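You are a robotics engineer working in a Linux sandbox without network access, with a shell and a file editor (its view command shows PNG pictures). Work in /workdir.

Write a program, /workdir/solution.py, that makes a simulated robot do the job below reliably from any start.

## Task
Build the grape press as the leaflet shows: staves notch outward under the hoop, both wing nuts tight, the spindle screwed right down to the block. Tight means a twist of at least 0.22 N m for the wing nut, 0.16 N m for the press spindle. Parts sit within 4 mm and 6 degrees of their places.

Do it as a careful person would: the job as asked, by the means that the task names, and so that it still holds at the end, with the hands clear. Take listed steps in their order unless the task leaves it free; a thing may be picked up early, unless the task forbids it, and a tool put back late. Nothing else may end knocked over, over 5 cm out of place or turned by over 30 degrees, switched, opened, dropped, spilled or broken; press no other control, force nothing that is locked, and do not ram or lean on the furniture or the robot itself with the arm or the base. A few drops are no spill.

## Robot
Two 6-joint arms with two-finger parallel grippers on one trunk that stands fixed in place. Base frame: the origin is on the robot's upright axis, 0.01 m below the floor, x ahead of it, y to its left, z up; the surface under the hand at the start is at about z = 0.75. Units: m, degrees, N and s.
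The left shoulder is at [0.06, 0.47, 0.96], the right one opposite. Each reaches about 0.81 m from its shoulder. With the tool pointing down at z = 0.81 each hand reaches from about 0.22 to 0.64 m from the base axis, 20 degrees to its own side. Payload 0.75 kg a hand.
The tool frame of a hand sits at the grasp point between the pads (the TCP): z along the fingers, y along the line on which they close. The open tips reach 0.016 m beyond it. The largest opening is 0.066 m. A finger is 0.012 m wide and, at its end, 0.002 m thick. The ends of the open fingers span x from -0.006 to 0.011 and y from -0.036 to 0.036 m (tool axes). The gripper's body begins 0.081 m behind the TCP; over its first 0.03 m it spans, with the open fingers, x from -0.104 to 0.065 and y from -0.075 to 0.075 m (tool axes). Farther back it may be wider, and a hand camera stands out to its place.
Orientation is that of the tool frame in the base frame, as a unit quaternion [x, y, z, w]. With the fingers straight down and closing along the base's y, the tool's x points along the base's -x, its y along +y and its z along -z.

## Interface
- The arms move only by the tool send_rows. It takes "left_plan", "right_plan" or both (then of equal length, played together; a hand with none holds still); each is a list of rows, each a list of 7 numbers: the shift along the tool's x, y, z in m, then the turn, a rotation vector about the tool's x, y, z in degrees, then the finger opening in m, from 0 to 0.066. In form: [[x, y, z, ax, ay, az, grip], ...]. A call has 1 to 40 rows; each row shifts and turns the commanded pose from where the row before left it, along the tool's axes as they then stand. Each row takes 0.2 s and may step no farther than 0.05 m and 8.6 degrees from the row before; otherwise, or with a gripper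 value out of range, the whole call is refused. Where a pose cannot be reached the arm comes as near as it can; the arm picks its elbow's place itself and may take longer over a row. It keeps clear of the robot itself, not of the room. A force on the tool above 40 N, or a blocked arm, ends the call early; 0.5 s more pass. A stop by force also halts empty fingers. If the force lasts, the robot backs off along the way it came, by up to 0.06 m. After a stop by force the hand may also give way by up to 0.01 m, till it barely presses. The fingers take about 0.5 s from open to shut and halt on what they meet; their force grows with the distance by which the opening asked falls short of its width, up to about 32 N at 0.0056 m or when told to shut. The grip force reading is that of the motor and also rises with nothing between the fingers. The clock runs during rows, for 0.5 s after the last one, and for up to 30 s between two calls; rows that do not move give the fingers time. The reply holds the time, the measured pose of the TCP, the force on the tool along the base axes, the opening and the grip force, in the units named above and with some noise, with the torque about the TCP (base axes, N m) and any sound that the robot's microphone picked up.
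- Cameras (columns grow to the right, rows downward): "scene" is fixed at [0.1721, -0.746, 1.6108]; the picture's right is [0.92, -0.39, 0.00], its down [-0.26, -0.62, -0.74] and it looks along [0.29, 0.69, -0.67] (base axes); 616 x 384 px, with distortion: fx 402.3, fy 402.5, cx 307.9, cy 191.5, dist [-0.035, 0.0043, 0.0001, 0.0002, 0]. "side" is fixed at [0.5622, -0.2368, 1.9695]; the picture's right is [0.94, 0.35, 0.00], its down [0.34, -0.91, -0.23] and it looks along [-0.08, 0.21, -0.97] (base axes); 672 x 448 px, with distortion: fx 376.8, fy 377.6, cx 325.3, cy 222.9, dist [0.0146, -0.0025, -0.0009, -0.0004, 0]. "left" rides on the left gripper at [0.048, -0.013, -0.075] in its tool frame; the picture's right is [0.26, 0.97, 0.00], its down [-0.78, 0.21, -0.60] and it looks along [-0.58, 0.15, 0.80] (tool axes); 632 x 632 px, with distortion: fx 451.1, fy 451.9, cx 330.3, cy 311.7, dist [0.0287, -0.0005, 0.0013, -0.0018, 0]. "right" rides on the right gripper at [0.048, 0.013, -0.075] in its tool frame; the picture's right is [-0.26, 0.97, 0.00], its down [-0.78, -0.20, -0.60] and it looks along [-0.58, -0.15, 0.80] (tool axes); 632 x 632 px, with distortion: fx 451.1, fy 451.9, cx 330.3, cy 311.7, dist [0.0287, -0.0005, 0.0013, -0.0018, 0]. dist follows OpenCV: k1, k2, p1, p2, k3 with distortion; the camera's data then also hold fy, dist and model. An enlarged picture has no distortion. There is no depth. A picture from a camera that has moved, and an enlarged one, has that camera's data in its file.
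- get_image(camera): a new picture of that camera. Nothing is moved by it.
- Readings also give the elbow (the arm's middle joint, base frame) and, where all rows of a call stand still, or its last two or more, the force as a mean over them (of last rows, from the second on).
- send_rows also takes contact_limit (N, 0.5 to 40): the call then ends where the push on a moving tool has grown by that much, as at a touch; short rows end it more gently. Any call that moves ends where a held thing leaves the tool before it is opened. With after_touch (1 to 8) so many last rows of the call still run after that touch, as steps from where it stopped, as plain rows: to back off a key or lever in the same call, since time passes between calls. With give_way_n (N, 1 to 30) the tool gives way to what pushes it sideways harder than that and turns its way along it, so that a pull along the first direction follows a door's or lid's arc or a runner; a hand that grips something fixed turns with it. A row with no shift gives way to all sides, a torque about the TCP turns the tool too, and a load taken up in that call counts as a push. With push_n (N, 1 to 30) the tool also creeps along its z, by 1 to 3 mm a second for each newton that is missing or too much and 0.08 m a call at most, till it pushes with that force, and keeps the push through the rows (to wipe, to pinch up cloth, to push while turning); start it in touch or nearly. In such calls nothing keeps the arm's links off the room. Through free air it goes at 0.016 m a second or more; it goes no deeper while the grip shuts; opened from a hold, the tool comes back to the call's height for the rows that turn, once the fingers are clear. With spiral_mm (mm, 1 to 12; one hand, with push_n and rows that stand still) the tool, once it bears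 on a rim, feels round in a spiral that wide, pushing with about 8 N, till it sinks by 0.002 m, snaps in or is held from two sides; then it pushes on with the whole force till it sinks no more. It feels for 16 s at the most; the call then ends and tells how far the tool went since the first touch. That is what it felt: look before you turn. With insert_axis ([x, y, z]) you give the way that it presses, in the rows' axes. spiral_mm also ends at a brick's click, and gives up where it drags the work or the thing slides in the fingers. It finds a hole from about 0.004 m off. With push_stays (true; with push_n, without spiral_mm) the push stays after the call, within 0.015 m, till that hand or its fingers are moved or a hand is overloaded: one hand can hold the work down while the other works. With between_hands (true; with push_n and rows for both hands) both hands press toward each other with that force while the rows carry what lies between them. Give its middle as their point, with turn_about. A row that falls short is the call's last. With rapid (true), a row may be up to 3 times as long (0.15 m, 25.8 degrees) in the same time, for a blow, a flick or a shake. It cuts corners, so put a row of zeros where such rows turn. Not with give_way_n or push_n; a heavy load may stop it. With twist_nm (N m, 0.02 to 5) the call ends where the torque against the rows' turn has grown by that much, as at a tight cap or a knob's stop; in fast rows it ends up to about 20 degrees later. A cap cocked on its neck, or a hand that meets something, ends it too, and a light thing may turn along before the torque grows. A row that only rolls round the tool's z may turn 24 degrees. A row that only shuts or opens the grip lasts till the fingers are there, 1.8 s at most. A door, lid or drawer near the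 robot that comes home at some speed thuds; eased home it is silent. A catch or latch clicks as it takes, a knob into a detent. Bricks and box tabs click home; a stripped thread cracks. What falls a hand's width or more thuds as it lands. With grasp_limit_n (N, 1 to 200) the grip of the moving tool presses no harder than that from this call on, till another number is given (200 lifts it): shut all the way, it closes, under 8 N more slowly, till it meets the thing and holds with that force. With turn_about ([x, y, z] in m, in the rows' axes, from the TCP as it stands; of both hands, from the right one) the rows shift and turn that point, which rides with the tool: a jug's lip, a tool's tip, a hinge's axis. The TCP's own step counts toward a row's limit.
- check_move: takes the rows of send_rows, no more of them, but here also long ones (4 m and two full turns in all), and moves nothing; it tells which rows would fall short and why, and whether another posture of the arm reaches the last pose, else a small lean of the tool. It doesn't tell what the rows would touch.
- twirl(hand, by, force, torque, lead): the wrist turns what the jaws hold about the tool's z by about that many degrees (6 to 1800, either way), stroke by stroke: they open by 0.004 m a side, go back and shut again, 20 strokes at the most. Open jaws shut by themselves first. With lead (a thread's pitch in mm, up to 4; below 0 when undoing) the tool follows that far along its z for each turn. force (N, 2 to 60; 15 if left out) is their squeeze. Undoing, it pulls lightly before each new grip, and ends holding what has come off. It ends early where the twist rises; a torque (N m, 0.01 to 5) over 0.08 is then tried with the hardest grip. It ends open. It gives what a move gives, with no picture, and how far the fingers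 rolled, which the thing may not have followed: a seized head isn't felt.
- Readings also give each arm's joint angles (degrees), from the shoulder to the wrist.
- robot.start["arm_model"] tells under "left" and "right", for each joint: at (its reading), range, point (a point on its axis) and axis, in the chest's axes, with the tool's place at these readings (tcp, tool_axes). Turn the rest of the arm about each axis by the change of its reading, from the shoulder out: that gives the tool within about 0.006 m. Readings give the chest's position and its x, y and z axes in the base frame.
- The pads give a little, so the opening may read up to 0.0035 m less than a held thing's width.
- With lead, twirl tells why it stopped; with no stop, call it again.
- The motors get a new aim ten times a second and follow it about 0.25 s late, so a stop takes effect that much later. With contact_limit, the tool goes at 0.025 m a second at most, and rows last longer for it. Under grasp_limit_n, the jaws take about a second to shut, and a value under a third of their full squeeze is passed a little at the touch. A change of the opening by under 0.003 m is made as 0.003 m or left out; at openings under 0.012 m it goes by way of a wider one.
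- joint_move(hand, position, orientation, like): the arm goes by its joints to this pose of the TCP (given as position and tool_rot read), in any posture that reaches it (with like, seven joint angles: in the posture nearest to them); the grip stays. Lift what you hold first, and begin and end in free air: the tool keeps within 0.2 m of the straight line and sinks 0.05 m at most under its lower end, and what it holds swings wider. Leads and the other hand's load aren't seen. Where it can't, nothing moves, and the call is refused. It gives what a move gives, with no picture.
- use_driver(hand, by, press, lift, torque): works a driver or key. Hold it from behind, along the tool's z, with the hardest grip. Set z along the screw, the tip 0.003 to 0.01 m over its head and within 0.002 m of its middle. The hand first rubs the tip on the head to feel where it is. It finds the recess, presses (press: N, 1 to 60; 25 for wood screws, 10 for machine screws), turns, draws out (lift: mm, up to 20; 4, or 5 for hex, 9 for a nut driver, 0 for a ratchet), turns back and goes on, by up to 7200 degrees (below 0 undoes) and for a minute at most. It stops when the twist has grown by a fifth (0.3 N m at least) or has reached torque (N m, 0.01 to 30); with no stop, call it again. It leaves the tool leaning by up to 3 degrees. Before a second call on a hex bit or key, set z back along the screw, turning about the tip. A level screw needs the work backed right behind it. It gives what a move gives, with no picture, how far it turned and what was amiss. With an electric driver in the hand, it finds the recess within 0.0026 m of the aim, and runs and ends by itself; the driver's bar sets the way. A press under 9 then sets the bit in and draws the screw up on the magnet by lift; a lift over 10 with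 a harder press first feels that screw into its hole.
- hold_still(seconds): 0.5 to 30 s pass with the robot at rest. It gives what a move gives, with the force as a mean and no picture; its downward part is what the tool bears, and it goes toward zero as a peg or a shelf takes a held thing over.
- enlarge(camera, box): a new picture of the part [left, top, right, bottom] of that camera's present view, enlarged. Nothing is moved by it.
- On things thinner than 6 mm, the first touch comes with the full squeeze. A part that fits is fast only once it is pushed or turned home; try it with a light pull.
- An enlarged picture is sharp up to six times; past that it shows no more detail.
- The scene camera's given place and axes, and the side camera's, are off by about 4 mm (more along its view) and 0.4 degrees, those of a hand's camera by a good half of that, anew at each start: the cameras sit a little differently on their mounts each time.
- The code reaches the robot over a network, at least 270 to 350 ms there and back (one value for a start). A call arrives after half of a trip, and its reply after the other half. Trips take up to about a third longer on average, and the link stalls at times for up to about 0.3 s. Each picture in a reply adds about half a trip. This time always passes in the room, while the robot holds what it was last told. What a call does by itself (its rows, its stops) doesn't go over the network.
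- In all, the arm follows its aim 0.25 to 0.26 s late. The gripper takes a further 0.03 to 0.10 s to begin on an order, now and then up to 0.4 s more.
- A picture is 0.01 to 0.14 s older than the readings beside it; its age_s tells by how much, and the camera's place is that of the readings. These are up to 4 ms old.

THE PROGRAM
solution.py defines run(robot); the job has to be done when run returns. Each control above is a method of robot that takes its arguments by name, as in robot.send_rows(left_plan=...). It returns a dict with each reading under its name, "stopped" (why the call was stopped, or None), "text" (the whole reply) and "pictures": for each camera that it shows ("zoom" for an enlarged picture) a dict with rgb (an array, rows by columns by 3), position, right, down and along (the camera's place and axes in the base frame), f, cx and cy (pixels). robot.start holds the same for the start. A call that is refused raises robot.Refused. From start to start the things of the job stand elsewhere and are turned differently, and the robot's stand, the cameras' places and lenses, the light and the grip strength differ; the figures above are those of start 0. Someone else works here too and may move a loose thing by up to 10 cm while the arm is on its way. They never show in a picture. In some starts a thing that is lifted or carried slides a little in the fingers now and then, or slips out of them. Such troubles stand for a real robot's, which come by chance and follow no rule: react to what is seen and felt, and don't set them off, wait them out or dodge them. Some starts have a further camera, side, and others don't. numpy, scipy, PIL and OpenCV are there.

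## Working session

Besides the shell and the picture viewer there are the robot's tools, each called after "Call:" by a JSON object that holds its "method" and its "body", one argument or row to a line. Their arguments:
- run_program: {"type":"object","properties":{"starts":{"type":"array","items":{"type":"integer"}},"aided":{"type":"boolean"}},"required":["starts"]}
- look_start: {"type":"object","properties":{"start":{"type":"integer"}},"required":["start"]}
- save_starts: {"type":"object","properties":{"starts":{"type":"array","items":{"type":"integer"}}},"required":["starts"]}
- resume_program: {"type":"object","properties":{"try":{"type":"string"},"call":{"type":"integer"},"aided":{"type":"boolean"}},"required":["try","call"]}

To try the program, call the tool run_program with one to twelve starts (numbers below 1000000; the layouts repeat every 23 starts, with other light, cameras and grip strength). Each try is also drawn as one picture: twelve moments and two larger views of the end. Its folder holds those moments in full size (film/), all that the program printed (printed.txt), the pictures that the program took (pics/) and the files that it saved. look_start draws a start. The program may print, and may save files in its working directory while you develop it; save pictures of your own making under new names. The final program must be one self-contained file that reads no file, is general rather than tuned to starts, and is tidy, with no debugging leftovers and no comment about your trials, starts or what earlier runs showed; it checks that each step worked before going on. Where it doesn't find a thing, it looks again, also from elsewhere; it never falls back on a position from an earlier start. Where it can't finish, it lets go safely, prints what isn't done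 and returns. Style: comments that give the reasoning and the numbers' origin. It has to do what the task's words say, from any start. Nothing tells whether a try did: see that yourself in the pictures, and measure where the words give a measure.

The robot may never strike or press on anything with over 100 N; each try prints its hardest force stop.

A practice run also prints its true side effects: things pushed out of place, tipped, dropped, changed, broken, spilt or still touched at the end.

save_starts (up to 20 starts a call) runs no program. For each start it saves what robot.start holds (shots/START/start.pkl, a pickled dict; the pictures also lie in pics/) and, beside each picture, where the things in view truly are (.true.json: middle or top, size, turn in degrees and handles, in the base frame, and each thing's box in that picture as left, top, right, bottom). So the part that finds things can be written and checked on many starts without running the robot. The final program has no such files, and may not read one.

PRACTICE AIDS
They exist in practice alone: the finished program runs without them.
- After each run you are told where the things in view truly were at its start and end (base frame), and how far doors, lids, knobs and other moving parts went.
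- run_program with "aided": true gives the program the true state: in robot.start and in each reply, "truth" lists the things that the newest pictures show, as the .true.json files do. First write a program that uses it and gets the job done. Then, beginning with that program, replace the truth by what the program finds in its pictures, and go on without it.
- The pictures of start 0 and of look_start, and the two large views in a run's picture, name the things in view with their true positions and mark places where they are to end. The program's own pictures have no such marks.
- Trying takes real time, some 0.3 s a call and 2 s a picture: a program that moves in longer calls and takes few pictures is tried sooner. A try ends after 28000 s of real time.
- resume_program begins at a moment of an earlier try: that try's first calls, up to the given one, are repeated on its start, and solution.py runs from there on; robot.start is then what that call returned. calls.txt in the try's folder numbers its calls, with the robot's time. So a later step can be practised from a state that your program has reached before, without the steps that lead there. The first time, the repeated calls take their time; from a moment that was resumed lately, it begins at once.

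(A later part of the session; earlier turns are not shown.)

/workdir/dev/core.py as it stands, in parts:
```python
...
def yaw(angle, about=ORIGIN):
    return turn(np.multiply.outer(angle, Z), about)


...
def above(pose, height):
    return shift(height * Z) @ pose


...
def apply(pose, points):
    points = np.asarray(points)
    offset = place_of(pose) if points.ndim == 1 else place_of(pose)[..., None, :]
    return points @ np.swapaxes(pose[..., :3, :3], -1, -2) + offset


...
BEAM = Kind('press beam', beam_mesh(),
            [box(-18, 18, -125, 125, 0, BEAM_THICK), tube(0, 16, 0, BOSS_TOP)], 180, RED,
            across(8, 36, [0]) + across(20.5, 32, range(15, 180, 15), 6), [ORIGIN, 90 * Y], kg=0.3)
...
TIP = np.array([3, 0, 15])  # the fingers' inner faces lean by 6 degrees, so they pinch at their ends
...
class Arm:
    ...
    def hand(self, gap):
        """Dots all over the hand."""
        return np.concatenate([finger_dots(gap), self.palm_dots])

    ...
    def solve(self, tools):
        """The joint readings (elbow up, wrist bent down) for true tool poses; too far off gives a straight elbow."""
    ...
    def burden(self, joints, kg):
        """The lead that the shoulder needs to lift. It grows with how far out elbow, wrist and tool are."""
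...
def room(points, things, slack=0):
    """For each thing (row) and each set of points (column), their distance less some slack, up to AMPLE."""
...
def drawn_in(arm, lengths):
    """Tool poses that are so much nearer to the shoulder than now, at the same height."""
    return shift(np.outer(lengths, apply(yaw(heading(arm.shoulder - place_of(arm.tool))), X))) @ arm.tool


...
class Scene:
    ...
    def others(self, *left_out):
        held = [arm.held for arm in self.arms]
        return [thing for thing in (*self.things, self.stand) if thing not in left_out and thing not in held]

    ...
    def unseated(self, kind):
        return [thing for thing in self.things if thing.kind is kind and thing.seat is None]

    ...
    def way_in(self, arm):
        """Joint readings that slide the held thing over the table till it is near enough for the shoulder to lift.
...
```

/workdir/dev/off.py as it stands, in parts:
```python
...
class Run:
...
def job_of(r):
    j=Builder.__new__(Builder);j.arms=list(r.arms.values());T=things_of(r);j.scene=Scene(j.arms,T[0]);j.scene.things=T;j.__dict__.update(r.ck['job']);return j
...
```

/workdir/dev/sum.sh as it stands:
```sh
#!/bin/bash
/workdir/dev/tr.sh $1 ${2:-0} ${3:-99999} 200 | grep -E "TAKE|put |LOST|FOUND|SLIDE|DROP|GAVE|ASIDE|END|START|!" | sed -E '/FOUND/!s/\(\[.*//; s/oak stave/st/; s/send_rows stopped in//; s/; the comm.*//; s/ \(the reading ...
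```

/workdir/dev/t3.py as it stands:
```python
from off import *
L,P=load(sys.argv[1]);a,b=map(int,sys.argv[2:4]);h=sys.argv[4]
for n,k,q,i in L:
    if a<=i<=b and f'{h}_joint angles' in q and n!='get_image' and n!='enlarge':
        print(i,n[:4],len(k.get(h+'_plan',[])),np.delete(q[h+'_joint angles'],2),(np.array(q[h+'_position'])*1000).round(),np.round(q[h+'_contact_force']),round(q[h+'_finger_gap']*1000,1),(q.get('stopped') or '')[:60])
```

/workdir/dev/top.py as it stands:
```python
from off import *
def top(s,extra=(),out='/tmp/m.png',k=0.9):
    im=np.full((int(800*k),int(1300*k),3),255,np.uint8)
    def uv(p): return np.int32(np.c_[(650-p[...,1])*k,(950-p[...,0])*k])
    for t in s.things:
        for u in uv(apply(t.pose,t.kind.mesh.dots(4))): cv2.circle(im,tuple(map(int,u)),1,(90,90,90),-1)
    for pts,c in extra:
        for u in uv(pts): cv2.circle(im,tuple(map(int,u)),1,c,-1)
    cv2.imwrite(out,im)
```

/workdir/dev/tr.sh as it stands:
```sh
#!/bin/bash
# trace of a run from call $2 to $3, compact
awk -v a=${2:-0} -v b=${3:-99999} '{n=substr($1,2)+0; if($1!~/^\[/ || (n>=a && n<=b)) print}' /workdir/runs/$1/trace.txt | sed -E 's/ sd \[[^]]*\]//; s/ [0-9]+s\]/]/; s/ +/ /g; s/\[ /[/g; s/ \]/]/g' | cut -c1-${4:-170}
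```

Call:
{"method": "run_program", "body": {
  "starts": [83,84,85,86,87,88,103],
  "aided": true
}}

```text
start 83: the program ran to its end; ended at 2705 s after 1192 calls; force stops 1, the hardest at 40 N; side effects: none; picture: runs/066_start83/film.png
truly, at the start (base frame, m): oak stave middle [0.622, 0.363, 0.792], turned 23.0 degrees; oak stave middle [0.456, 0.31, 0.792], turned -19.0 degrees; oak stave middle [0.366, 0.226, 0.792], turned -21.0 degrees; oak stave middle [0.397, 0.072, 0.792], turned 169.0 degrees; oak stave middle [0.58, 0.351, 0.792], turned 176.0 degrees; oak stave middle [0.576, 0.286, 0.792], turned 176.0 degrees; oak stave middle [0.572, 0.221, 0.792], turned 176.0 degrees; oak stave middle [0.644, 0.062, 0.792], turned 66.0 degrees; iron hoop middle [0.722, 0.249, 0.751], turned 7.0 degrees; pressing plate middle [0.311, -0.178, 0.765], turned 165.0 degrees; pressing block middle [0.522, -0.276, 0.787], turned 52.0 degrees; press beam middle [0.689, -0.394, 0.755], turned 37.0 degrees; wing nut middle [0.382, -0.393, 0.756], turned -115.0 degrees; wing nut middle [0.308, -0.369, 0.756], turned 6.0 degrees; press spindle middle [0.487, -0.385, 0.761], turned -151.0 degrees; copper coil middle [0.521, 0.998, 0.805], turned -94.0 degrees
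truly, at the end (base frame, m): oak stave middle [0.513, 0.001, 0.828], turned 86.0 degrees; oak stave middle [0.455, -0.05, 0.828], turned 176.0 degrees; oak stave middle [0.551, -0.017, 0.828], turned 43.0 degrees; oak stave middle [0.474, -0.012, 0.828], turned 133.0 degrees; oak stave middle [0.564, -0.057, 0.828], turned -4.0 degrees; oak stave middle [0.468, -0.09, 0.828], turned -139.0 degrees; oak stave middle [0.507, -0.108, 0.828], turned -93.0 degrees; oak stave middle [0.546, -0.094, 0.828], turned -48.0 degrees; iron hoop middle [0.511, -0.054, 0.868], turned 86.0 degrees; pressing plate middle [0.512, -0.053, 0.819], turned 113.0 degrees; pressing block middle [0.512, -0.053, 0.853], turned 48.0 degrees; press beam middle [0.51, -0.053, 0.92], turned 86.0 degrees; wing nut middle [0.503, -0.158, 0.937], turned -119.0 degrees; wing nut middle [0.516, 0.051, 0.937], turned 159.0 degrees; press spindle middle [0.51, -0.053, 0.937], turned -106.0 degrees
no side camera
The press is built.

start 84: the program ran to its end; ended at 2999 s after 1343 calls; force stops 0; side effects: none; picture: runs/066_start84/film.png
truly, at the start (base frame, m): oak stave middle [0.367, 0.232, 0.782], turned 96.0 degrees; oak stave middle [0.522, 0.309, 0.782], turned 178.0 degrees; oak stave middle [0.37, 0.18, 0.782], turned -179.0 degrees; oak stave middle [0.303, 0.064, 0.782], turned -111.0 degrees; oak stave middle [0.596, 0.407, 0.782], turned 88.0 degrees; oak stave middle [0.612, 0.306, 0.782], turned 178.0 degrees; oak stave middle [0.61, 0.241, 0.782], turned 178.0 degrees; oak stave middle [0.548, 0.112, 0.782], turned 58.0 degrees; iron hoop middle [0.721, 0.295, 0.741], turned 17.0 degrees; pressing plate middle [0.512, -0.232, 0.755], turned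 17.0 degrees; pressing block middle [0.619, -0.293, 0.777], turned 162.0 degrees; press beam middle [0.764, -0.451, 0.745], turned 81.0 degrees; wing nut middle [0.349, -0.427, 0.746], turned -152.0 degrees; wing nut middle [0.596, -0.455, 0.746], turned -118.0 degrees; press spindle middle [0.544, -0.362, 0.752], turned -87.0 degrees
truly, at the end (base frame, m): oak stave middle [0.52, 0.005, 0.818], turned 133.0 degrees; oak stave middle [0.612, -0.037, 0.818], turned -1.0 degrees; oak stave middle [0.503, -0.034, 0.818], turned 179.0 degrees; oak stave middle [0.517, -0.072, 0.818], turned -137.0 degrees; oak stave middle [0.556, -0.09, 0.818], turned -92.0 degrees; oak stave middle [0.559, 0.02, 0.818], turned 88.0 degrees; oak stave middle [0.597, 0.003, 0.818], turned 43.0 degrees; oak stave middle [0.594, -0.074, 0.818], turned -46.0 degrees; iron hoop middle [0.559, -0.035, 0.859], turned 89.0 degrees; pressing plate middle [0.559, -0.033, 0.809], turned -44.0 degrees; pressing block middle [0.559, -0.033, 0.843], turned 111.0 degrees; press beam middle [0.558, -0.034, 0.91], turned 88.0 degrees; wing nut middle [0.56, 0.07, 0.927], turned 172.0 degrees; wing nut middle [0.555, -0.14, 0.927], turned -106.0 degrees; press spindle middle [0.558, -0.034, 0.927], turned -102.0 degrees
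The press is built.

start 85: the program ran to its end; ended at 2648 s after 1194 calls; force stops 0; side effects: none; picture: runs/066_start85/film.png
truly, at the start (base frame, m): oak stave middle [0.411, 0.344, 0.791], turned 64.0 degrees; oak stave middle [0.404, 0.167, 0.791], turned -157.0 degrees; oak stave middle [0.452, 0.209, 0.791], turned 180.0 degrees; oak stave middle [0.333, 0.173, 0.791], turned -57.0 degrees; oak stave middle [0.573, 0.431, 0.791], turned 101.0 degrees; oak stave middle [0.542, 0.274, 0.791], turned 180.0 degrees; oak stave middle [0.542, 0.209, 0.791], turned 180.0 degrees; oak stave middle [0.541, 0.144, 0.791], turned 180.0 degrees; iron hoop middle [0.674, 0.266, 0.75], turned 16.0 degrees; pressing plate middle [0.293, -0.061, 0.764], turned -70.0 degrees; pressing block middle [0.553, -0.265, 0.786], turned -14.0 degrees; press beam middle [0.659, -0.426, 0.754], turned -50.0 degrees; wing nut middle [0.331, -0.243, 0.755], turned 45.0 degrees; wing nut middle [0.41, -0.375, 0.755], turned -100.0 degrees; press spindle middle [0.473, -0.298, 0.761], turned -32.0 degrees
truly, at the end (base frame, m): oak stave middle [0.496, -0.014, 0.827], turned 90.0 degrees; oak stave middle [0.534, -0.108, 0.827], turned -45.0 degrees; oak stave middle [0.442, -0.068, 0.827], turned 180.0 degrees; oak stave middle [0.496, -0.124, 0.827], turned -89.0 degrees; oak stave middle [0.535, -0.03, 0.827], turned 44.0 degrees; oak stave middle [0.458, -0.107, 0.827], turned -135.0 degrees; oak stave middle [0.55, -0.069, 0.827], turned 0.0 degrees; oak stave middle [0.457, -0.031, 0.827], turned 134.0 degrees; iron hoop middle [0.494, -0.068, 0.868], turned -90.0 degrees; pressing plate middle [0.498, -0.067, 0.818], turned -175.0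 degrees; pressing block middle [0.498, -0.067, 0.852], turned -123.0 degrees; press beam middle [0.496, -0.068, 0.919], turned 90.0 degrees; wing nut middle [0.496, 0.036, 0.936], turned 159.0 degrees; wing nut middle [0.495, -0.174, 0.936], turned -114.0 degrees; press spindle middle [0.496, -0.068, 0.936], turned -169.0 degrees
lost iron hoop 547
The press is built.

start 86: the program ran to its end; ended at 2718 s after 1224 calls; force stops 1, the hardest at 40 N; side effects: none; picture: runs/066_start86/film.png
truly, at the start (base frame, m): oak stave middle [0.575, 0.519, 0.78], turned -55.0 degrees; oak stave middle [0.346, 0.319, 0.78], turned -119.0 degrees; oak stave middle [0.43, 0.334, 0.78], turned 73.0 degrees; oak stave middle [0.327, 0.198, 0.78], turned -138.0 degrees; oak stave middle [0.612, 0.426, 0.78], turned 175.0 degrees; oak stave middle [0.606, 0.361, 0.78], turned 175.0 degrees; oak stave middle [0.6, 0.297, 0.78], turned 175.0 degrees; oak stave middle [0.595, 0.232, 0.78], turned 175.0 degrees; iron hoop middle [0.745, 0.325, 0.74], turned -1.0 degrees; pressing plate middle [0.362, -0.3, 0.753], turned 151.0 degrees; pressing block middle [0.576, -0.172, 0.775], turned -87.0 degrees; press beam middle [0.686, -0.383, 0.744], turned -94.0 degrees; wing nut middle [0.424, -0.171, 0.744], turned -70.0 degrees; wing nut middle [0.431, -0.45, 0.744], turned 84.0 degrees; press spindle middle [0.582, -0.358, 0.75], turned 62.0 degrees
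truly, at the end (base frame, m): oak stave middle [0.527, -0.031, 0.816], turned -95.0 degrees; oak stave middle [0.566, -0.018, 0.816], turned -50.0 degrees; oak stave middle [0.496, 0.066, 0.816], turned 130.0 degrees; oak stave middle [0.586, 0.019, 0.816], turned -5.0 degrees; oak stave middle [0.573, 0.059, 0.816], turned 40.0 degrees; oak stave middle [0.476, 0.028, 0.816], turned 175.0 degrees; oak stave middle [0.489, -0.012, 0.816], turned -140.0 degrees; oak stave middle [0.536, 0.079, 0.816], turned 85.0 degrees; iron hoop middle [0.532, 0.024, 0.857], turned -94.0 degrees; pressing plate middle [0.531, 0.025, 0.807], turned 29.0 degrees; pressing block middle [0.532, 0.025, 0.841], turned -51.0 degrees; press beam middle [0.532, 0.024, 0.909], turned -95.0 degrees; wing nut middle [0.522, -0.081, 0.925], turned -104.0 degrees; wing nut middle [0.54, 0.129, 0.925], turned -21.0 degrees; press spindle middle [0.532, 0.024, 0.925], turned 164.0 degrees
lost pressing block 553
The press is built.

start 87: the program ran to its end; ended at 2686 s after 1225 calls; force stops 0; side effects: none; picture: runs/066_start87/film.png
truly, at the start (base frame, m): oak stave middle [0.389, 0.333, 0.784], turned 82.0 degrees; oak stave middle [0.429, 0.22, 0.784], turned 104.0 degrees; oak stave middle [0.476, 0.131, 0.784], turned -174.0 degrees; oak stave middle [0.517, 0.025, 0.784], turned -54.0 degrees; oak stave middle [0.505, 0.369, 0.784], turned -46.0 degrees; oak stave middle [0.56, 0.204, 0.784], turned -174.0 degrees; oak stave middle [0.566, 0.14, 0.784], turned -174.0 degrees; oak stave middle [0.572, 0.075, 0.784], turned -174.0 degrees; iron hoop middle [0.713, 0.104, 0.744], turned -31.0 degrees; pressing plate middle [0.353, -0.447, 0.757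], turned -67.0 degrees; pressing block middle [0.539, -0.359, 0.779], turned -95.0 degrees; press beam middle [0.576, -0.623, 0.748], turned -71.0 degrees; wing nut middle [0.439, -0.394, 0.748], turned 111.0 degrees; wing nut middle [0.49, -0.559, 0.748], turned 112.0 degrees; press spindle middle [0.683, -0.406, 0.754], turned 123.0 degrees
truly, at the end (base frame, m): oak stave middle [0.543, -0.086, 0.82], turned 96.0 degrees; oak stave middle [0.591, -0.176, 0.82], turned -40.0 degrees; oak stave middle [0.506, -0.106, 0.82], turned 140.0 degrees; oak stave middle [0.553, -0.196, 0.82], turned -84.0 degrees; oak stave middle [0.582, -0.099, 0.82], turned 50.0 degrees; oak stave middle [0.602, -0.136, 0.82], turned 6.0 degrees; oak stave middle [0.513, -0.183, 0.82], turned -129.0 degrees; oak stave middle [0.493, -0.146, 0.82], turned -174.0 degrees; iron hoop middle [0.548, -0.141, 0.861], turned 96.0 degrees; pressing plate middle [0.55, -0.14, 0.811], turned 11.0 degrees; pressing block middle [0.551, -0.139, 0.845], turned 134.0 degrees; press beam middle [0.548, -0.14, 0.913], turned 96.0 degrees; wing nut middle [0.538, -0.036, 0.929], turned 63.0 degrees; wing nut middle [0.558, -0.245, 0.929], turned 41.0 degrees; press spindle middle [0.548, -0.14, 0.929], turned 177.0 degrees
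The press is built.

start 88: the program ran to its end; ended at 2824 s after 1297 calls; force stops 0; side effects: none; picture: runs/066_start88/film.png
truly, at the start (base frame, m): oak stave middle [0.316, 0.378, 0.789], turned -34.0 degrees; oak stave middle [0.318, 0.243, 0.789], turned 168.0 degrees; oak stave middle [0.454, 0.177, 0.789], turned -21.0 degrees; oak stave middle [0.341, 0.09, 0.789], turned 103.0 degrees; oak stave middle [0.514, 0.481, 0.789], turned 134.0 degrees; oak stave middle [0.574, 0.293, 0.789], turned -176.0 degrees; oak stave middle [0.578, 0.228, 0.789], turned -176.0 degrees; oak stave middle [0.583, 0.163, 0.789], turned -176.0 degrees; iron hoop middle [0.67, 0.248, 0.748], turned 3.0 degrees; pressing plate middle [0.408, -0.267, 0.762], turned 99.0 degrees; pressing block middle [0.646, -0.267, 0.784], turned 129.0 degrees; press beam middle [0.76, -0.452, 0.752], turned -138.0 degrees; wing nut middle [0.318, -0.352, 0.753], turned -165.0 degrees; wing nut middle [0.395, -0.394, 0.753], turned -47.0 degrees; press spindle middle [0.593, -0.435, 0.758], turned -72.0 degrees
truly, at the end (base frame, m): oak stave middle [0.499, -0.056, 0.825], turned -176.0 degrees; oak stave middle [0.55, 0.003, 0.825], turned 93.0 degrees; oak stave middle [0.595, -0.088, 0.825], turned -41.0 degrees; oak stave middle [0.608, -0.048, 0.825], turned 5.0 degrees; oak stave middle [0.512, -0.016, 0.825], turned 139.0 degrees; oak stave middle [0.558, -0.107, 0.825], turned -86.0 degrees; oak stave middle [0.518, -0.094, 0.825], turned -131.0 degrees; oak stave middle [0.589, -0.01, 0.825], turned 50.0 degrees; iron hoop middle [0.554, -0.052, 0.866], turned -86.0 degrees; pressing plate middle [0.553, -0.052, 0.816], turned -149.0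 degrees; pressing block middle [0.554, -0.052, 0.85], turned 91.0 degrees; press beam middle [0.554, -0.051, 0.917], turned -86.0 degrees; wing nut middle [0.546, 0.053, 0.934], turned -47.0 degrees; wing nut middle [0.561, -0.157, 0.934], turned 69.0 degrees; press spindle middle [0.554, -0.051, 0.934], turned -131.0 degrees
The press is built.

start 103: the program ran to its end; ended at 2997 s after 1350 calls; force stops 1, the hardest at 40 N; side effects: none; picture: runs/066_start103/film.png
truly, at the start (base frame, m): oak stave middle [0.37, 0.316, 0.783], turned -103.0 degrees; oak stave middle [0.459, 0.293, 0.783], turned 122.0 degrees; oak stave middle [0.373, 0.132, 0.783], turned -55.0 degrees; oak stave middle [0.545, 0.125, 0.783], turned 19.0 degrees; oak stave middle [0.585, 0.376, 0.783], turned -177.0 degrees; oak stave middle [0.589, 0.311, 0.783], turned -177.0 degrees; oak stave middle [0.593, 0.247, 0.783], turned -177.0 degrees; oak stave middle [0.612, 0.118, 0.783], turned -118.0 degrees; iron hoop middle [0.721, 0.313, 0.743], turned -8.0 degrees; pressing plate middle [0.411, -0.178, 0.756], turned -59.0 degrees; pressing block middle [0.635, -0.223, 0.778], turned -50.0 degrees; press beam middle [0.74, -0.252, 0.747], turned -83.0 degrees; wing nut middle [0.433, -0.38, 0.747], turned 152.0 degrees; wing nut middle [0.462, -0.45, 0.747], turned -63.0 degrees; press spindle middle [0.676, -0.371, 0.753], turned -56.0 degrees; copper coil middle [0.449, 1.012, 0.797], turned -87.0 degrees
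truly, at the end (base frame, m): oak stave middle [0.525, 0.002, 0.82], turned 138.0 degrees; oak stave middle [0.6, 0.008, 0.819], turned 48.0 degrees; oak stave middle [0.618, -0.03, 0.819], turned 3.0 degrees; oak stave middle [0.605, -0.07, 0.819], turned -42.0 degrees; oak stave middle [0.509, -0.036, 0.819], turned -177.0 degrees; oak stave middle [0.527, -0.074, 0.819], turned -132.0 degrees; oak stave middle [0.561, 0.022, 0.819], turned 94.0 degrees; oak stave middle [0.567, -0.088, 0.819], turned -87.0 degrees; iron hoop middle [0.565, -0.034, 0.861], turned 93.0 degrees; pressing plate middle [0.563, -0.032, 0.81], turned -126.0 degrees; pressing block middle [0.563, -0.031, 0.844], turned -73.0 degrees; press beam middle [0.565, -0.033, 0.912], turned -87.0 degrees; wing nut middle [0.558, 0.072, 0.928], turned -10.0 degrees; wing nut middle [0.57, -0.138, 0.928], turned -157.0 degrees; press spindle middle [0.565, -0.033, 0.928], turned 172.0 degrees
The press is built.
```

```bash
cd /workdir; for n in 83 84 85 86 87 88 103; do echo "== $n"; dev/sum.sh 066_start$n | grep -E " F( |$)|LOST|FOUND|ASIDE|SLIDE|put False|>[3-9][0-9]|>[0-9]{3}|NUT False|END" | cut -c1-140; done
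```

```text
== 83
[252] st left 8.0 swivel 0 [-3. 6. 88.5] tilt 45 cost 8.2 final True at [-76.3 358.5 -0.2 0.1 -14.9]  >32
[524] SLIDE 1 3.67 3.59
[606] SLIDE 3 3.86 3.59 >15
[992] press spindle right 52.6 swivel 0 [-0. 0. 77.] tilt 15 cost 4.8 final True at [-10.5 -373.5 5.3 74.7 -177.5]  >15 F
[1192] END real 3348 cpu 237
== 84
[360] st right 34.2 swivel 0 [-4.3 0. 89.] tilt 45 cost 3.2 final True at [-142.9 24. 0.1 0.3 91.]  >33
[690] SLIDE 5 4.08 3.63 >21
[1343] END real 3919 cpu 251
== 85
[547] LOST iron hoop [176.5 335.2 0.3 0. -74.] ['fetch', 'take']
[559] FOUND iron hoop [178.2 336.8 -0.2 0.8 106.4] ([0.67, 0.26, 0.75], 16.0, 0, [0.74, 0.75])
[572] SLIDE 1 3.69 3.60
[669] SLIDE 1 3.68 3.59 >13
[1194] END real 3658 cpu 277
== 86
[141] st left 34.2 swivel 0 [-4.3 0. 89.] tilt 53 cost 1.4 final True at [-217.9 155.4 0.9 0.3 -132.7]  >62
[553] LOST pressing block [62. -191.7 0.1 0.2 7.3] ['fetch', 'inspect']
[565] FOUND pressing block [15.1 -211.2 -0. 0.1 3.8] ([0.52, -0.18, 0.77], -88.0, 0, [0.73, 0.81])
[609] SLIDE 2 3.77 3.58 F >19
[1224] END real 3755 cpu 211
== 87
[637] SLIDE 2 3.79 3.61
[1225] END real 3424 cpu 256
== 88
[106] pressing plate right 24 swivel 0 [0. 0. 28.] tilt 37 cost 0.4 final True at [-161.7 -203.6 0.1 0.1 -2.]  >42
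[591] iron hoop right 7.8 swivel 0 [-72. 0. 7.] tilt 30 cost 0.3 final True at [-203.5 70.8 0.7 0.1 101.2]  >40
[697] SLIDE 4 4.01 3.64 >16
[1297] END real 3535 cpu 260
== 103
[144] st left 34.2 swivel 0 [-4.3 0. 89.] tilt 53 cost 14.1 final True at [-11.5 158.6 0.4 0.5 15.1]  >31
[528] st left 8.0 swivel 0 [-3. 6. 88.5] tilt 45 cost 3.2 final True at [47.6 404.8 -1. 0.2 179.2]  >38
[689] SLIDE 1 4.08 3.97 F
[692] SLIDE 1 3.90 3.89 >13
[1350] END real 3734 cpu 233
```

```bash
cd /workdir; cat src/p1_shapes.py
```

```text
"""Build the grape press with two soft, roughly calibrated arms.

The plan follows the leaflet: plate, eight staves, hoop, block, beam, wing nuts, spindle.

* Every thing has a mesh, and is found by laying the mesh's outline on the edges in pictures.
* The press base is screwed down, so it serves as the calibration target: pictures of it tell
  how far each arm and camera truly is from its readings.
* Grasps are chosen so that both ends of a carry are in reach and clear of everything else.
  Where no such grasp exists, the part is set down on a free spot and taken anew.
* The press stands too far off for an upright tool, so threads are turned by swinging the
  leaning hand round the thread's axis, stroke by stroke.

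Lengths are in mm and angles in degrees; only calls to the robot use metres. A pose is a 4 x 4
matrix. The sizes of the parts come from fitting these meshes to close pictures of them.
"""
import functools
import itertools
from collections import namedtuple

import cv2
import numpy as np
from numpy.linalg import inv, norm
from scipy.spatial.transform import Rotation

X, Y, Z = np.eye(3)
ORIGIN = np.zeros(3)


class Trouble(Exception):
    """A step did not work; the text says which."""


class Blocked(Trouble):
    """An arm does not get through where the way should be free."""


class Lost(Trouble):
    """A thing is not where it was, or has slipped out of the fingers."""

    def __init__(self, thing):
        super().__init__(f'the {thing.kind.name} keeps getting lost')
        self.thing = thing


# ---------------------------------------------------------------------------------------------
# Poses. All helpers also take stacks of vectors or poses.
# ---------------------------------------------------------------------------------------------

def shift(by):
    by = np.asarray(by, float)
    pose = np.zeros(by.shape[:-1] + (4, 4)) + np.eye(4)
    pose[..., :3, 3] = by
    return pose


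def turn(by, about=ORIGIN):
    """The pose that turns by a rotation vector about a point."""
    by = np.asarray(by, float)
    rot = Rotation.from_rotvec(by.reshape(-1, 3), degrees=True).as_matrix().reshape(by.shape + (3,))
    pose = shift(about - rot @ about)
    pose[..., :3, :3] = rot
    return pose


def yaw(angle, about=ORIGIN):
    return turn(np.multiply.outer(angle, Z), about)


def twist(six):
    """The pose for three shifts and a rotation vector."""
    return shift(six[..., :3]) @ turn(six[..., 3:])


def untwist(pose):
    rot = Rotation.from_matrix(pose[..., :3, :3]).as_rotvec(degrees=True)
    return np.concatenate([pose[..., :3, 3], rot], -1)


def above(pose, height):
    return shift(height * Z) @ pose


def place_of(pose):
    return pose[..., :3, 3]


def apply(pose, points):
    points = np.asarray(points)
    offset = place_of(pose) if points.ndim == 1 else place_of(pose)[..., None, :]
    return points @ np.swapaxes(pose[..., :3, :3], -1, -2) + offset


def heading(vector):
    return np.degrees(np.arctan2(vector[..., 1], vector[..., 0]))


def lean(pose):
    """The angle between a pose's z and the vertical."""
    return np.degrees(np.arccos(np.clip(pose[..., 2, 2], -1, 1)))


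def grid(*values):
    """All combinations of some values, as one flat array for each."""
    return [column.ravel() for column in np.meshgrid(*values)]


def wrap(angle, period=360):
    return (angle + period / 2) % period - period / 2


# ---------------------------------------------------------------------------------------------
# Meshes (for seeing) and solids (for keeping clear)
# ---------------------------------------------------------------------------------------------

def lathe(profile, at=(0, 0), n=24):
    """A loft (a stack of rings of points) from (radius, height) pairs."""
    a = np.arange(n) * 2 * np.pi / n
    grow = 1 + (np.pi / n) ** 2 / 3  # gives the polygon the circle's mean radius
    return np.array([np.c_[at[0] + grow * r * np.cos(a), at[1] + grow * r * np.sin(a), np.full(n, z)]
                     for r, z in profile])


def prism(corners, z0, z1):
    corners = np.array(corners, float)
    middle = 0 * corners + corners.mean(0)
    return np.array([np.c_[ring, np.full(len(ring), z)]
                     for ring, z in ((middle, z0), (corners, z0), (corners, z1), (middle, z1))])


def slab(corners, half_width):
    """A prism along y, from corners in x and z."""
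    return prism(corners, -half_width, half_width)[..., [0, 2, 1]] * [1, -1, 1]


def cuboid(x0, x1, y0, y1, z0, z1):
    return prism([(x0, y0), (x1, y0), (x1, y1), (x0, y1)], z0, z1)


class Mesh:
    """Quads with their normals, and edges as (end, end, normal of one face, of the other)."""

    def __init__(self, lofts):
        quads, normals, edges = [], [], []
        for loft in lofts:
            beside = np.roll(loft, -1, 1)
            quad = np.stack([loft[:-1], beside[:-1], beside[1:], loft[1:]], 2)
            normal = np.cross(quad[:, :, 2] - quad[:, :, 0], quad[:, :, 3] - quad[:, :, 1])
            normal = np.where(normal.any(2, keepdims=True), normal, np.roll(normal, 1, 0))  # no area, no bend
            normal /= norm(normal, axis=2, keepdims=True) + 1e-12
            quads.append(quad.reshape(-1, 4, 3))
            normals.append(normal.reshape(-1, 3))
            edges.append(np.stack([loft[1:-1], beside[1:-1], normal[:-1], normal[1:]], 2))
            edges.append(np.stack([beside[:-1], beside[1:], normal, np.roll(normal, -1, 1)], 2))
        self.quads, self.normals = np.concatenate(quads), np.concatenate(normals)
        self.edges = np.concatenate([edge.reshape(-1, 4, 3) for edge in edges])
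        self.sharp = (self.edges[:, 2] * self.edges[:, 3]).sum(1) < 0.72  # bent by more than 44 degrees
        self.corners = np.unique(self.quads.reshape(-1, 3).round(2), axis=0)
        self.half = np.ptp(self.corners, axis=0) / 2
        self.middle = self.corners.min(0) + self.half
        self.radius = norm(self.corners - self.middle, axis=1).max()

    @functools.cache
    def dots(self, spacing):
        """Points all over the surface: of each cell of a grid, the outermost."""
        dots = []
        for a, b, c, d in self.quads:
            s = np.linspace(0, 1, int(2 * max(norm(b - a), norm(c - d)) / spacing) + 2)[:, None, None]
            t = np.linspace(0, 1, int(2 * max(norm(d - a), norm(c - b)) / spacing) + 2)[:, None]
            dots.append(((a + s * (b - a)) * (1 - t) + (d + s * (c - d)) * t).reshape(-1, 3))
        dots = np.concatenate(dots)
        dots = dots[np.argsort(-norm(dots - self.middle, axis=1))]
        return dots[np.unique(np.round(dots / spacing).astype(int), axis=0, return_index=True)[1]]


def box(x0, x1, y0, y1, z0, z1):
    return 'box', np.float32([x0, y0, z0]), np.float32([x1, y1, z1]), None


def tube(r0, r1, z0, z1, y=0):
    """A tube along z; with r0 = 0, a cylinder."""
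    return 'tube', np.float32([r0 or -r1, z0]), np.float32([r1, z1]), y


def distance(solid, x, y, z):
    """How far points are from a solid; below 0 inside it."""
    form, low, high, axis_y = solid
    coords = (x, y, z) if form == 'box' else (np.sqrt(x * x + (y - axis_y) ** 2), z)
    beyond = [np.maximum(a - c, c - b) for a, b, c in zip(low, high, coords)]
    return np.sqrt(sum(np.maximum(b, 0) ** 2 for b in beyond)) + np.minimum(np.max(beyond, 0), 0)


# ---------------------------------------------------------------------------------------------
# The things. Each has its origin under its middle when it stands as in the finished press.
# ---------------------------------------------------------------------------------------------

# Heights above the table, in the press; its x points away from the spout, the posts lie on y.
BOARD_TOP, POCKET_FLOOR, TRAY_TOP, COLLAR_TOP, STUD_TOP = 29.2, 36, 53.6, 165.3, 192.4
POST_Y, STAVE_RADIUS = 105, 54.8
# Heights in the parts.
PLATE_THICK, PLATE_HIGH, STAVE_STEP, STAVE_HIGH, BLOCK_HIGH = 11.8, 41, 81, 95, 85.2
BEAM_THICK, BOSS_TOP, KNOB_FOOT, KNOB_TOP = 16, 22, 70.8, 82.9
NUT_LEAD_IN, SPINDLE_LEAD_IN = 2, 26  # so far they slide on before the thread takes
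LUG = 7.8  # the thickness of the hoop's two lugs
RACK_HIGH, HOLDER_HIGH, LEAFLET_HIGH = 18, 28.4, 268


def base_mesh():
    lofts = [cuboid(-85, 85, -130, 130, 1, BOARD_TOP), cuboid(-104.7, -80, -11, 11, BOARD_TOP, POCKET_FLOOR),
             lathe([(0, BOARD_TOP), (82, BOARD_TOP), (82, 45.8), (77.5, 45.8), (77.5, POCKET_FLOOR),
                    (67.9, POCKET_FLOOR), (67.9, TRAY_TOP), (62.1, TRAY_TOP), (62.1, POCKET_FLOOR),
                    (0, POCKET_FLOOR)], n=48)]
    # The pockets lie between a ring and an octagon, parted by wedges.
    corners = yaw(22.5 + 45 * np.arange(8))
    lofts.append(prism(apply(corners, 51.3 * X)[:, :2], POCKET_FLOOR, TRAY_TOP))
    wedge = prism([(50.4, -1.46), (61.9, -6.33), (61.9, 6.33), (50.4, 1.46)], POCKET_FLOOR, TRAY_TOP)
    lofts += [wedge @ corner[:3, :3].T for corner in corners]
    for side in (-1, 1):
        lofts.append(lathe([(0, BOARD_TOP), (13, BOARD_TOP), (13, 36), (8, 36), (8, 161.5), (11.1, 161.5),
                            (11.1, COLLAR_TOP), (4.75, COLLAR_TOP), (4.75, STUD_TOP - 1),
                            (3.85, STUD_TOP), (0, STUD_TOP)], (0, side * POST_Y)))
        lofts.append(cuboid(-104.7, -80, side * 12.5 - 1.5, side * 12.5 + 1.5, BOARD_TOP, 41))
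    return Mesh(lofts)


def stave_mesh():
    """Flat towards -x; rounded and notched at the top towards +x, which is to face outward."""
    def section(apex, radius):
        arc = [(apex - radius + np.sqrt(radius ** 2 - y ** 2), y) for y in np.linspace(-17.1, 17.1, 9)]
        return [(-7, 17.1), (-7, -17.1)] + arc
    return Mesh([np.concatenate([prism(section(7, 57), 1, STAVE_STEP)[:3],
                                 prism(section(1.15, 55), STAVE_STEP, STAVE_HIGH)[1:]])])


def hoop_mesh():
    wall = [(58.4, 0), (62.5, 0), (62.5, 14), (58.4, 14)]
    return Mesh([lathe(wall + wall[:2], n=48),
                 cuboid(62, 82.5, -3.9, 3.9, 0, 14), cuboid(-82.5, -62, -3.9, 3.9, 0, 14)])


def beam_mesh():
    boss = [(0, BEAM_THICK), (16, BEAM_THICK), (16, BOSS_TOP), (8.8, BOSS_TOP), (7.4, 20), (7.4, BEAM_THICK)]
    hole = [(5.7, BEAM_THICK + 0.05), (5.6, BEAM_THICK + 0.05), (5.6, 0)]
    return Mesh([cuboid(-18, 18, -125, 125, 0, BEAM_THICK), lathe(boss),
                 lathe(hole, (0, POST_Y)), lathe(hole, (0, -POST_Y))])


def nut_mesh():
    wing = slab([(8.7, 3.6), (19.9, 10.4), (20.5, 11.4), (20.6, 22.4), (13.8, 22.5), (7.5, 12.4)], 2.2)
    return Mesh([lathe([(5.1, 0), (10.5, 0), (9, 12.7), (5.1, 12.7), (5.1, 0)]), wing, wing * [-1, -1, 1]])


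def spindle_mesh():
    knob = lathe([(0, 68), (26.7, KNOB_FOOT), (26.7, KNOB_TOP), (0, 85.6)], n=48)
    knob[..., :2] *= (1 - 0.068 * (1 - np.cos(np.arange(48) * np.pi / 4)))[:, None]  # six lobes
    ridges = [(r, z + dz) for z in np.arange(7.4, 60, 6) for r, dz in ((5.5, -2.3), (7, -0.8), (7, 0.8), (5.5, 2.3))]
    return Mesh([knob, lathe([(0, 0), (5.5, 0), *ridges, (5.5, 59.1), (7, 60.6), (7, 69)], n=12)])


def grounded(mesh, pose):
    """A pose shifted so that the mesh lies on the plane z = 0, over the origin."""
    return shift(-np.r_[apply(pose, mesh.middle[2] * Z)[:2], apply(pose, mesh.corners)[:, 2].min()]) @ pose


class Kind:
    """What things of one kind share.

    period: the turn about z after which it looks the same (0 for round things).
    tint: weights for the logarithms of red, green and blue that give about 1 more on it than on the table.
    pinches: where it can be taken; things without any are fixed.
    tips: the turns from upright that give the ways it can lie on the table.
    twins: the turns after which it looks nearly the same.
    """

    def __init__(self, name, mesh, solids, period=360, tint=None, pinches=(), tips=(ORIGIN,), twins=(), kg=0.04):
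        self.name, self.mesh, self.solids, self.period = name, mesh, solids, period
        self.tint, self.pinches, self.kg = tint, pinches, kg
        self.dots = mesh.dots(8 if pinches else 20)
        self.few_dots = self.dots[::len(self.dots) // 40 + 1]
        self.twins = turn([ORIGIN, *twins], mesh.middle)
        self.rests = np.array([grounded(mesh, tip) for tip in turn(tips)])

    def slants(self):
        """The further ways it can lie where something props it, with its corners 10 mm or 11 degrees apart in them."""
        tips = (turn(np.outer(np.arange(0, 110, 2), Y))[:, None] @ yaw(np.arange(0, 360, 3))).reshape(-1, 4, 4)
        alike = (self.twins[:, None] @ yaw(np.arange(0, 360, self.period or 3))).reshape(-1, 4, 4)
        chosen, sizes = list(self.rests), self.mesh.half ** 2
        for pose in chosen:
            ups, others = tips[:, None, 2, :3], (pose @ alike)[:, 2, :3]
            apart = ((ups - others) ** 2).sum(2) * sizes.sum() - np.cross(ups, others) ** 2 @ sizes
            tips = tips[apart.min(1) > max(10, self.mesh.radius / 5) ** 2]
            if pose is chosen[-1] and len(tips):
                chosen.append(grounded(self.mesh, tips[0]))
        return chosen[len(self.rests):]


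# The point between the fingertips, the line on which they close, the width there, how much less
# firm it is (as a cost for planning), and how far the fingertips go past the point.
Pinch = namedtuple('Pinch', 'point line width cost bite', defaults=(0, 0))


def across(height, width, angles, cost=0):
    """Pinches across the z axis."""
    return [Pinch(height * Z, apply(yaw(angle), X), width, cost) for angle in angles]


PALE, OCHRE, RED, GREY = (-2, 2, 2), (0, 7, -7), (3, -3, 0), (-3, -0.5, 3)
BASE = Kind('press base', base_mesh(),
            [box(-85, 85, -130, 130, 0, BOARD_TOP), box(-105, -80, -14, 14, BOARD_TOP, 41),
             tube(0, 82, 0, POCKET_FLOOR), tube(0, 48, 0, TRAY_TOP), tube(62, 68, 0, TRAY_TOP), tube(77, 82, 0, 46)]
            + [tube(0, r, z0, z1, y) for y in (-POST_Y, POST_Y)
               for r, z0, z1 in ((8, 0, 162), (11, 161, COLLAR_TOP), (5, COLLAR_TOP, STUD_TOP))])
PLATE = Kind('pressing plate',
             Mesh([lathe([(0, 1.2), (45.3, 1.2), (45.3, PLATE_THICK), (12, PLATE_THICK), (12, 37.8),
                          (10.1, PLATE_HIGH), (0, PLATE_HIGH)], n=36)]),
             [tube(0, 45.3, 0, PLATE_THICK), tube(0, 12, 0, PLATE_HIGH)], 0, PALE,
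             across(28, 24, range(0, 180, 15)))
STAVE = Kind('oak stave', stave_mesh(),
             [box(-7, 4.5, -17.1, 17.1, 0, STAVE_STEP), box(-7, 7, -10, 10, 0, STAVE_STEP),
              box(-7, 0.5, -17.1, 17.1, 0, STAVE_HIGH)], 360, OCHRE,
             [Pinch((-0.4, y, 73), X, 13.6) for y in (-9, 0, 9)] + [Pinch((-3, y, 88.5), X, 8) for y in (-6, 0, 6)]
             + [Pinch((x, 0, z), Y, 34.2, cost) for x, z, cost in ((-1.5, 74, 0), (2, 75, 1), (-4.3, 89, 0))]
             # From corner to corner, for pockets that no arm faces; and lower down, for a stave that has fallen.
             + [Pinch((-1.3, 0, 71), apply(yaw(angle), Y), 36, 8, 7) for angle in (-19, 19)]
             + [Pinch((-1.5, y, z), line, width, 4) for z in (12, 35, 58)
                for y, line, width in ((0, Y, 34.2), (-9, X, 13.6), (9, X, 13.6))],
             [ORIGIN, -90 * Y, 90 * Y, 90 * X, -90 * X], 180 * np.eye(3))
HOOP = Kind('iron hoop', hoop_mesh(),
            [tube(58.4, 62.5, 0, 14), box(62, 82.5, -3.9, 3.9, 0, 14), box(-82.5, -62, -3.9, 3.9, 0, 14)],
            180, GREY, [Pinch(60.45 * way + 7.5 * Z, way, 4.1) for way in apply(yaw(np.arange(0, 360, 7.5)), X)]
            + [Pinch((side * x, 0, z), Y, LUG, cost) for side in (-1, 1) for x, z, cost in ((72, 7, 0), (77, 9, 8))],
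            twins=np.outer(np.arange(20, 180, 20), Z), kg=0.2)
BLOCK = Kind('pressing block',
             Mesh([lathe([(0, 0), (22.8, 0), (22.8, 80.2), (21.1, 83.2), (14.1, 83.2), (14.1, BLOCK_HIGH),
                          (0, BLOCK_HIGH)], n=32)]),
             [tube(0, 22.8, 0, BLOCK_HIGH)], 0, OCHRE,
             across(68, 45.6, range(0, 180, 15)), [ORIGIN, 90 * X], [180 * X], 0.1)
BEAM = Kind('press beam', beam_mesh(),
            [box(-18, 18, -125, 125, 0, BEAM_THICK), tube(0, 16, 0, BOSS_TOP)], 180, RED,
            across(8, 36, [0]) + across(20.5, 32, range(15, 180, 15), 6), [ORIGIN, 90 * Y], kg=0.3)
NUT = Kind('wing nut', nut_mesh(), [tube(0, 10, 0, 12.7), box(-20.6, 20.6, -2.2, 2.2, 8, 22.5)], 180, OCHRE,
           across(7, 19.4, [90]) + across(16, 41.2, [0], 12),
           [ORIGIN, 123 * X, (96.4, -12.7, 11.2), (96.4, 12.7, -11.2), 180 * X])
SPINDLE = Kind('press spindle', spindle_mesh(), [tube(0, 7, 0, 71), tube(0, 26.3, KNOB_FOOT, KNOB_TOP)], 60,
               GREY, across(77, 52.6, [0, 60, 120]) + across(58, 14, range(0, 180, 20)) + across(42, 14, range(0, 180, 20))
               + [Pinch(apply(yaw(angle), (17, 0, 77)), Z, 18) for angle in range(0, 360, 30)],
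               [75 * X, ORIGIN, 180 * X], [15 * Z, 30 * Z, 45 * Z], 0.1)
RACK_BARS, RACK_SLOT = [(-65, -53), (-37, 37), (53, 65)], 45
RACK = Kind('stave rack', Mesh([cuboid(*span, -125, 125, 1, RACK_HIGH) for span in RACK_BARS]),
            [box(*span, -125, 125, 0, RACK_HIGH) for span in RACK_BARS], 180, PALE)
HOLDER = Kind('spindle holder',
              Mesh([cuboid(-22, 22, -30, 30, 1, HOLDER_HIGH),
                    lathe([(7.3, HOLDER_HIGH + 0.05), (7.2, HOLDER_HIGH + 0.05), (7.2, 1)])]),
              [tube(7.3, 22, 0, HOLDER_HIGH)] + [box(-22, 22, y, y + 22, 0, HOLDER_HIGH) for y in (-30, 8)],
              180, PALE)
LEAFLET = Kind('leaflet', Mesh([slab([(0, 0), (3, 0), (151, LEAFLET_HIGH), (148, LEAFLET_HIGH)], 211)]),
               [box(0.55 * z, 193, -211, 211, z, z + 27) for z in range(0, LEAFLET_HIGH, 27)])
# The robot's own platform, in the base frame, grown by the 13 mm that the cameras may misplace the table by.
STAND = Kind('platform', Mesh([cuboid(-220, 193, -613, 613, 700, 848)]), [box(-220, 193, -613, 613, 700, 848)])

# In the order of searching: what is easy to see comes first and then misleads no more.
STOCK = {RACK: 1, HOOP: 1, PLATE: 1, BEAM: 1, HOLDER: 1, BLOCK: 1, NUT: 2, SPINDLE: 1, STAVE: 8}


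class Thing:
    def __init__(self, kind, pose, seat=None):
        self.kind, self.pose = kind, pose
        self.seat = seat  # its pose in the finished press, once it is there

    @property
    def rests(self):
        """Ways to rest that lead from its kind's first one to the one that it is nearest to."""
        alike = self.kind.rests[:, None] @ yaw(np.arange(0, 360, self.kind.period or 3))
        likeness = alike[..., 2, :3] @ self.pose[2, :3]
        return [alike[k, likeness[k].argmax()] for k in np.unique(np.minimum([0, 1, 9], likeness.max(1).argmax()))]

    @property
    def loose(self):
        """How much less sure its height and lean are than those of a thing that rests flat."""
        return 1 if self.rests[-1][2, :3] @ self.pose[2, :3] > np.cos(np.radians(3)) else 8

    @property
    def body(self):
        return self.kind.mesh, self.pose

    @property
    def middle(self):
        return apply(self.pose, self.kind.mesh.middle)
```

```bash
cd /workdir; dev/tr.sh 066_start103 678 700 170 | cut -c1-150; ls runs/066_start103 | grep ^ck_ | tr '\n' ' '; timeout 60 dev/py t3.py 066_start103 689 697 right | cut -c1-120
```

```text
[679] LEFT [0.3 0.9 65.4 0.6 -29.5]
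[679] CKPT pressing block real 1517 cpu 181
[683] inspected press beam [164.4 -228.8 -0.5 0.3 3.4]
[683] TAKE press beam right 32 swivel 0 [0. -0. 20.5] tilt 45 cost 25.6 final True at [164.4 -228.8 -0.5 0.3 3.4] ([0.74, -0.252, 0.747], -83.0, 0, [0
[685] settle 2.6 1 [-0.7 0.2 -2.4 0.1 0. 0.1] q [20.3 60.4 54.7 -24.7 22.4 -144.8]
[686] check_place sup 0.74 n 366 [-0.5 -0. 0.5 0. 0.2 -0.1]
[687] settle 0.6 1 [-0.2 0.1 0.5 -0.1 -0.1 0.3] q [20.3 63.2 53.6 -26.7 20.9 -142.8]
[688] check_place sup 0.76 n 402 [-0. -0.2 -0.2 0. 0.2 0.]
[688] settle 0.8 0 [-0.2 0.3 0.7 -0.1 -0.3 0.3] q [20.3 63.2 53.6 -26.7 20.9 -142.8]
[689] grip 0 gap 30.8
[689] SLIDE 1 4.081141050767204 3.976956182928342
[691] ! send_rows stopped in row 7 (right hand): the force on the tool passed its limit at 40 N (the readings are from after the stop); the commanded 
[692] SLIDE 1 3.90261693912874 3.897497352990662
[695] check_hold sup 0.71 n 339 [0.2 -0.2 0.7 -0.2 1.1 0.4]
[695] check_hold sup 0.71 n 337 [0.2 -0.2 0.7 -0.3 1.1 0.3]
[695] PUT press beam [0. 0. 165.3 0. -0.] gap 30.8
[698] settle 1.7 1 [-0.5 -0.9 1.3 0.2 -0.4 -0.3] q [50.2 44. 49.6 -35.7 58.3 -120.3]
ck_100.pkl ck_1110.pkl ck_1348.pkl ck_138.pkl ck_191.pkl ck_265.pkl ck_306.pkl ck_372.pkl ck_437.pkl ck_486.pkl ck_524.pkl ck_584.pkl ck_641.pkl ck_679.pkl ck_714.pkl ck_900.pkl 689 send 2 [  20.3   63.4   53.4  -27.    20.9 -142.5] [ 728. -257.  765.] [-24. -11.  10.] 30.8 
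690 send 8 [  20.    60.    60.6  -20.5   15.1 -152.5] [ 714. -252.  766.] [ 23.  11. -16.] 30.8 
691 send 14 [  20.    59.3   61.2  -20.5   16.4 -152.3] [ 711. -255.  767.] [5. 1. 0.] 30.8 stopped in row 7 (right hand
692 send 6 [  20.    57.7   64.7  -22.3   14.3 -150.3] [ 704. -256.  767.] [ 17.   8. -16.] 30.8 
693 send 2 [  18.5   57.6   65.1   -2.4   12.4 -174.5] [ 704. -257.  767.] [ 28.  12. -15.] 30.8 
694 send 11 [  18.5   52.4   66.3   -1.7   17.  -175. ] [ 702. -257.  809.] [  7.   3. -14.] 30.8 
696 send 40 [  50.2   43.3   44.7  -34.    62.2 -123.8] [ 550.  -36. 1005.] [25. 30.  1.] 30.8 
697 send 2 [  50.3   43.3   47.6  -35.1   59.8 -121.7] [550. -36. 990.] [24. 28.  1.] 30.8 
```

```bash
cd /workdir; cat > dev/t2.py <<'E'
from top import *
r=Run('066_start103',679);j=job_of(r);s=j.scene
a=j.arms[1];a.joints=np.array([20.3,63.4,53.4,-27.,20.9,-142.5]);th=s.unseated(BEAM)[0];a.held=th;a.in_hand=inv(a.tool)@th.pose;a.gap=30.8
dots=np.concatenate([a.hand(a.gap),apply(a.in_hand,BEAM.dots)]);O=[t for t in s.others() if t.seat is None]
print([t.kind.name for t in O])
w=s.way_in(a);print(len(w))
for i,jj,k in [(0,0,0),(0,1,0),(0,2,0),(0,1,1),(0,1,2),(-1,1,2),(-1,1,3),(-2,1,3),(-2,1,4),(-3,1,5),(-3,2,6),(-3,2,8),(-3,3,8),(1,2,-1),(2,2,-2)]:
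    T=yaw(i,a.shoulder)@drawn_in(a,[12*jj])[0]@inv(a.tool)@yaw(5*k,apply(a.tool,TIP))@a.tool;q=a.solve(T)
    print(i,jj,k,q,round(a.burden(q,.3),2),room(apply(above(T,8),dots)[None],O).ravel().round())
E
timeout 100 dev/py t2.py
```

```text
['press base', 'leaflet', 'stave rack', 'spindle holder', 'wing nut', 'wing nut', 'press spindle', 'platform']
1
0 0 0 [  20.3   63.4   53.4  -27.    20.9 -142.5] 4.08 [25. 25. 25. 25. 25. 25. 24. 25.]
0 1 0 [  20.35   60.6    59.3   -31.47   18.25 -137.73] 3.99 [25. 25. 25. 25. 25. 25. 12. 25.]
0 2 0 [  20.4    58.12   64.58  -36.76   15.99 -132.16] 3.9 [25. 25. 25. 25. 25. 25.  2. 25.]
0 1 1 [  18.97   60.06   60.46  -19.39   15.18 -153.71] 3.98 [25. 25. 25. 25. 25. 25. 19. 25.]
0 1 2 [  17.56   59.84   60.93   -2.19   13.75 -174.85] 3.97 [21. 25. 25. 25. 25. 25. 24. 25.]
-1 1 2 [  16.55   59.86   60.88   -2.15   13.78 -174.9 ] 3.97 [25. 25. 25. 24. 25. 25. 14. 25.]
-1 1 3 [ 15.14  59.96  60.67  16.14  14.44 162.86] 3.98 [16. 25. 25. 14. 25. 25. 11. 25.]
-2 1 3 [ 14.12  59.99  60.61  16.14  14.47 162.85] 3.98 [24. 25. 25. 11. 25. 25.  1. 25.]
-2 1 4 [ 12.73  60.42  59.71  30.27  16.99 144.8 ] 3.99 [20. 25. 25.  6. 25. 25.  3. 25.]
-3 1 5 [ 10.36  61.21  58.04  39.08  20.78 132.14] 4.01 [25. 25. 25.  2. 25. 25.  3. 25.]
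-3 2 6 [  8.93  59.67  61.3   48.73  23.29 118.23] 3.94 [25. 25. 25.  4. 25. 25. -0. 25.]
-3 2 8 [  6.53  62.75  54.78  51.07  33.69 108.66] 4.01 [25. 25. 25.  2. 25. 25.  5. 25.]
-3 3 8 [  6.34  60.07  60.46  54.75  31.96 104.17] 3.91 [25. 25. 25.  6. 25. 25. -1. 25.]
1 2 -1 [  22.78   58.9    62.92  -43.75   20.25 -121.21] 3.92 [25. 25. 25. 25. 25. 25. -3. 25.]
2 2 -2 [  25.09   60.     60.58  -47.09   25.04 -114.03] 3.94 [25. 25. 25. 25. 25. 25. -6. 25.]
```

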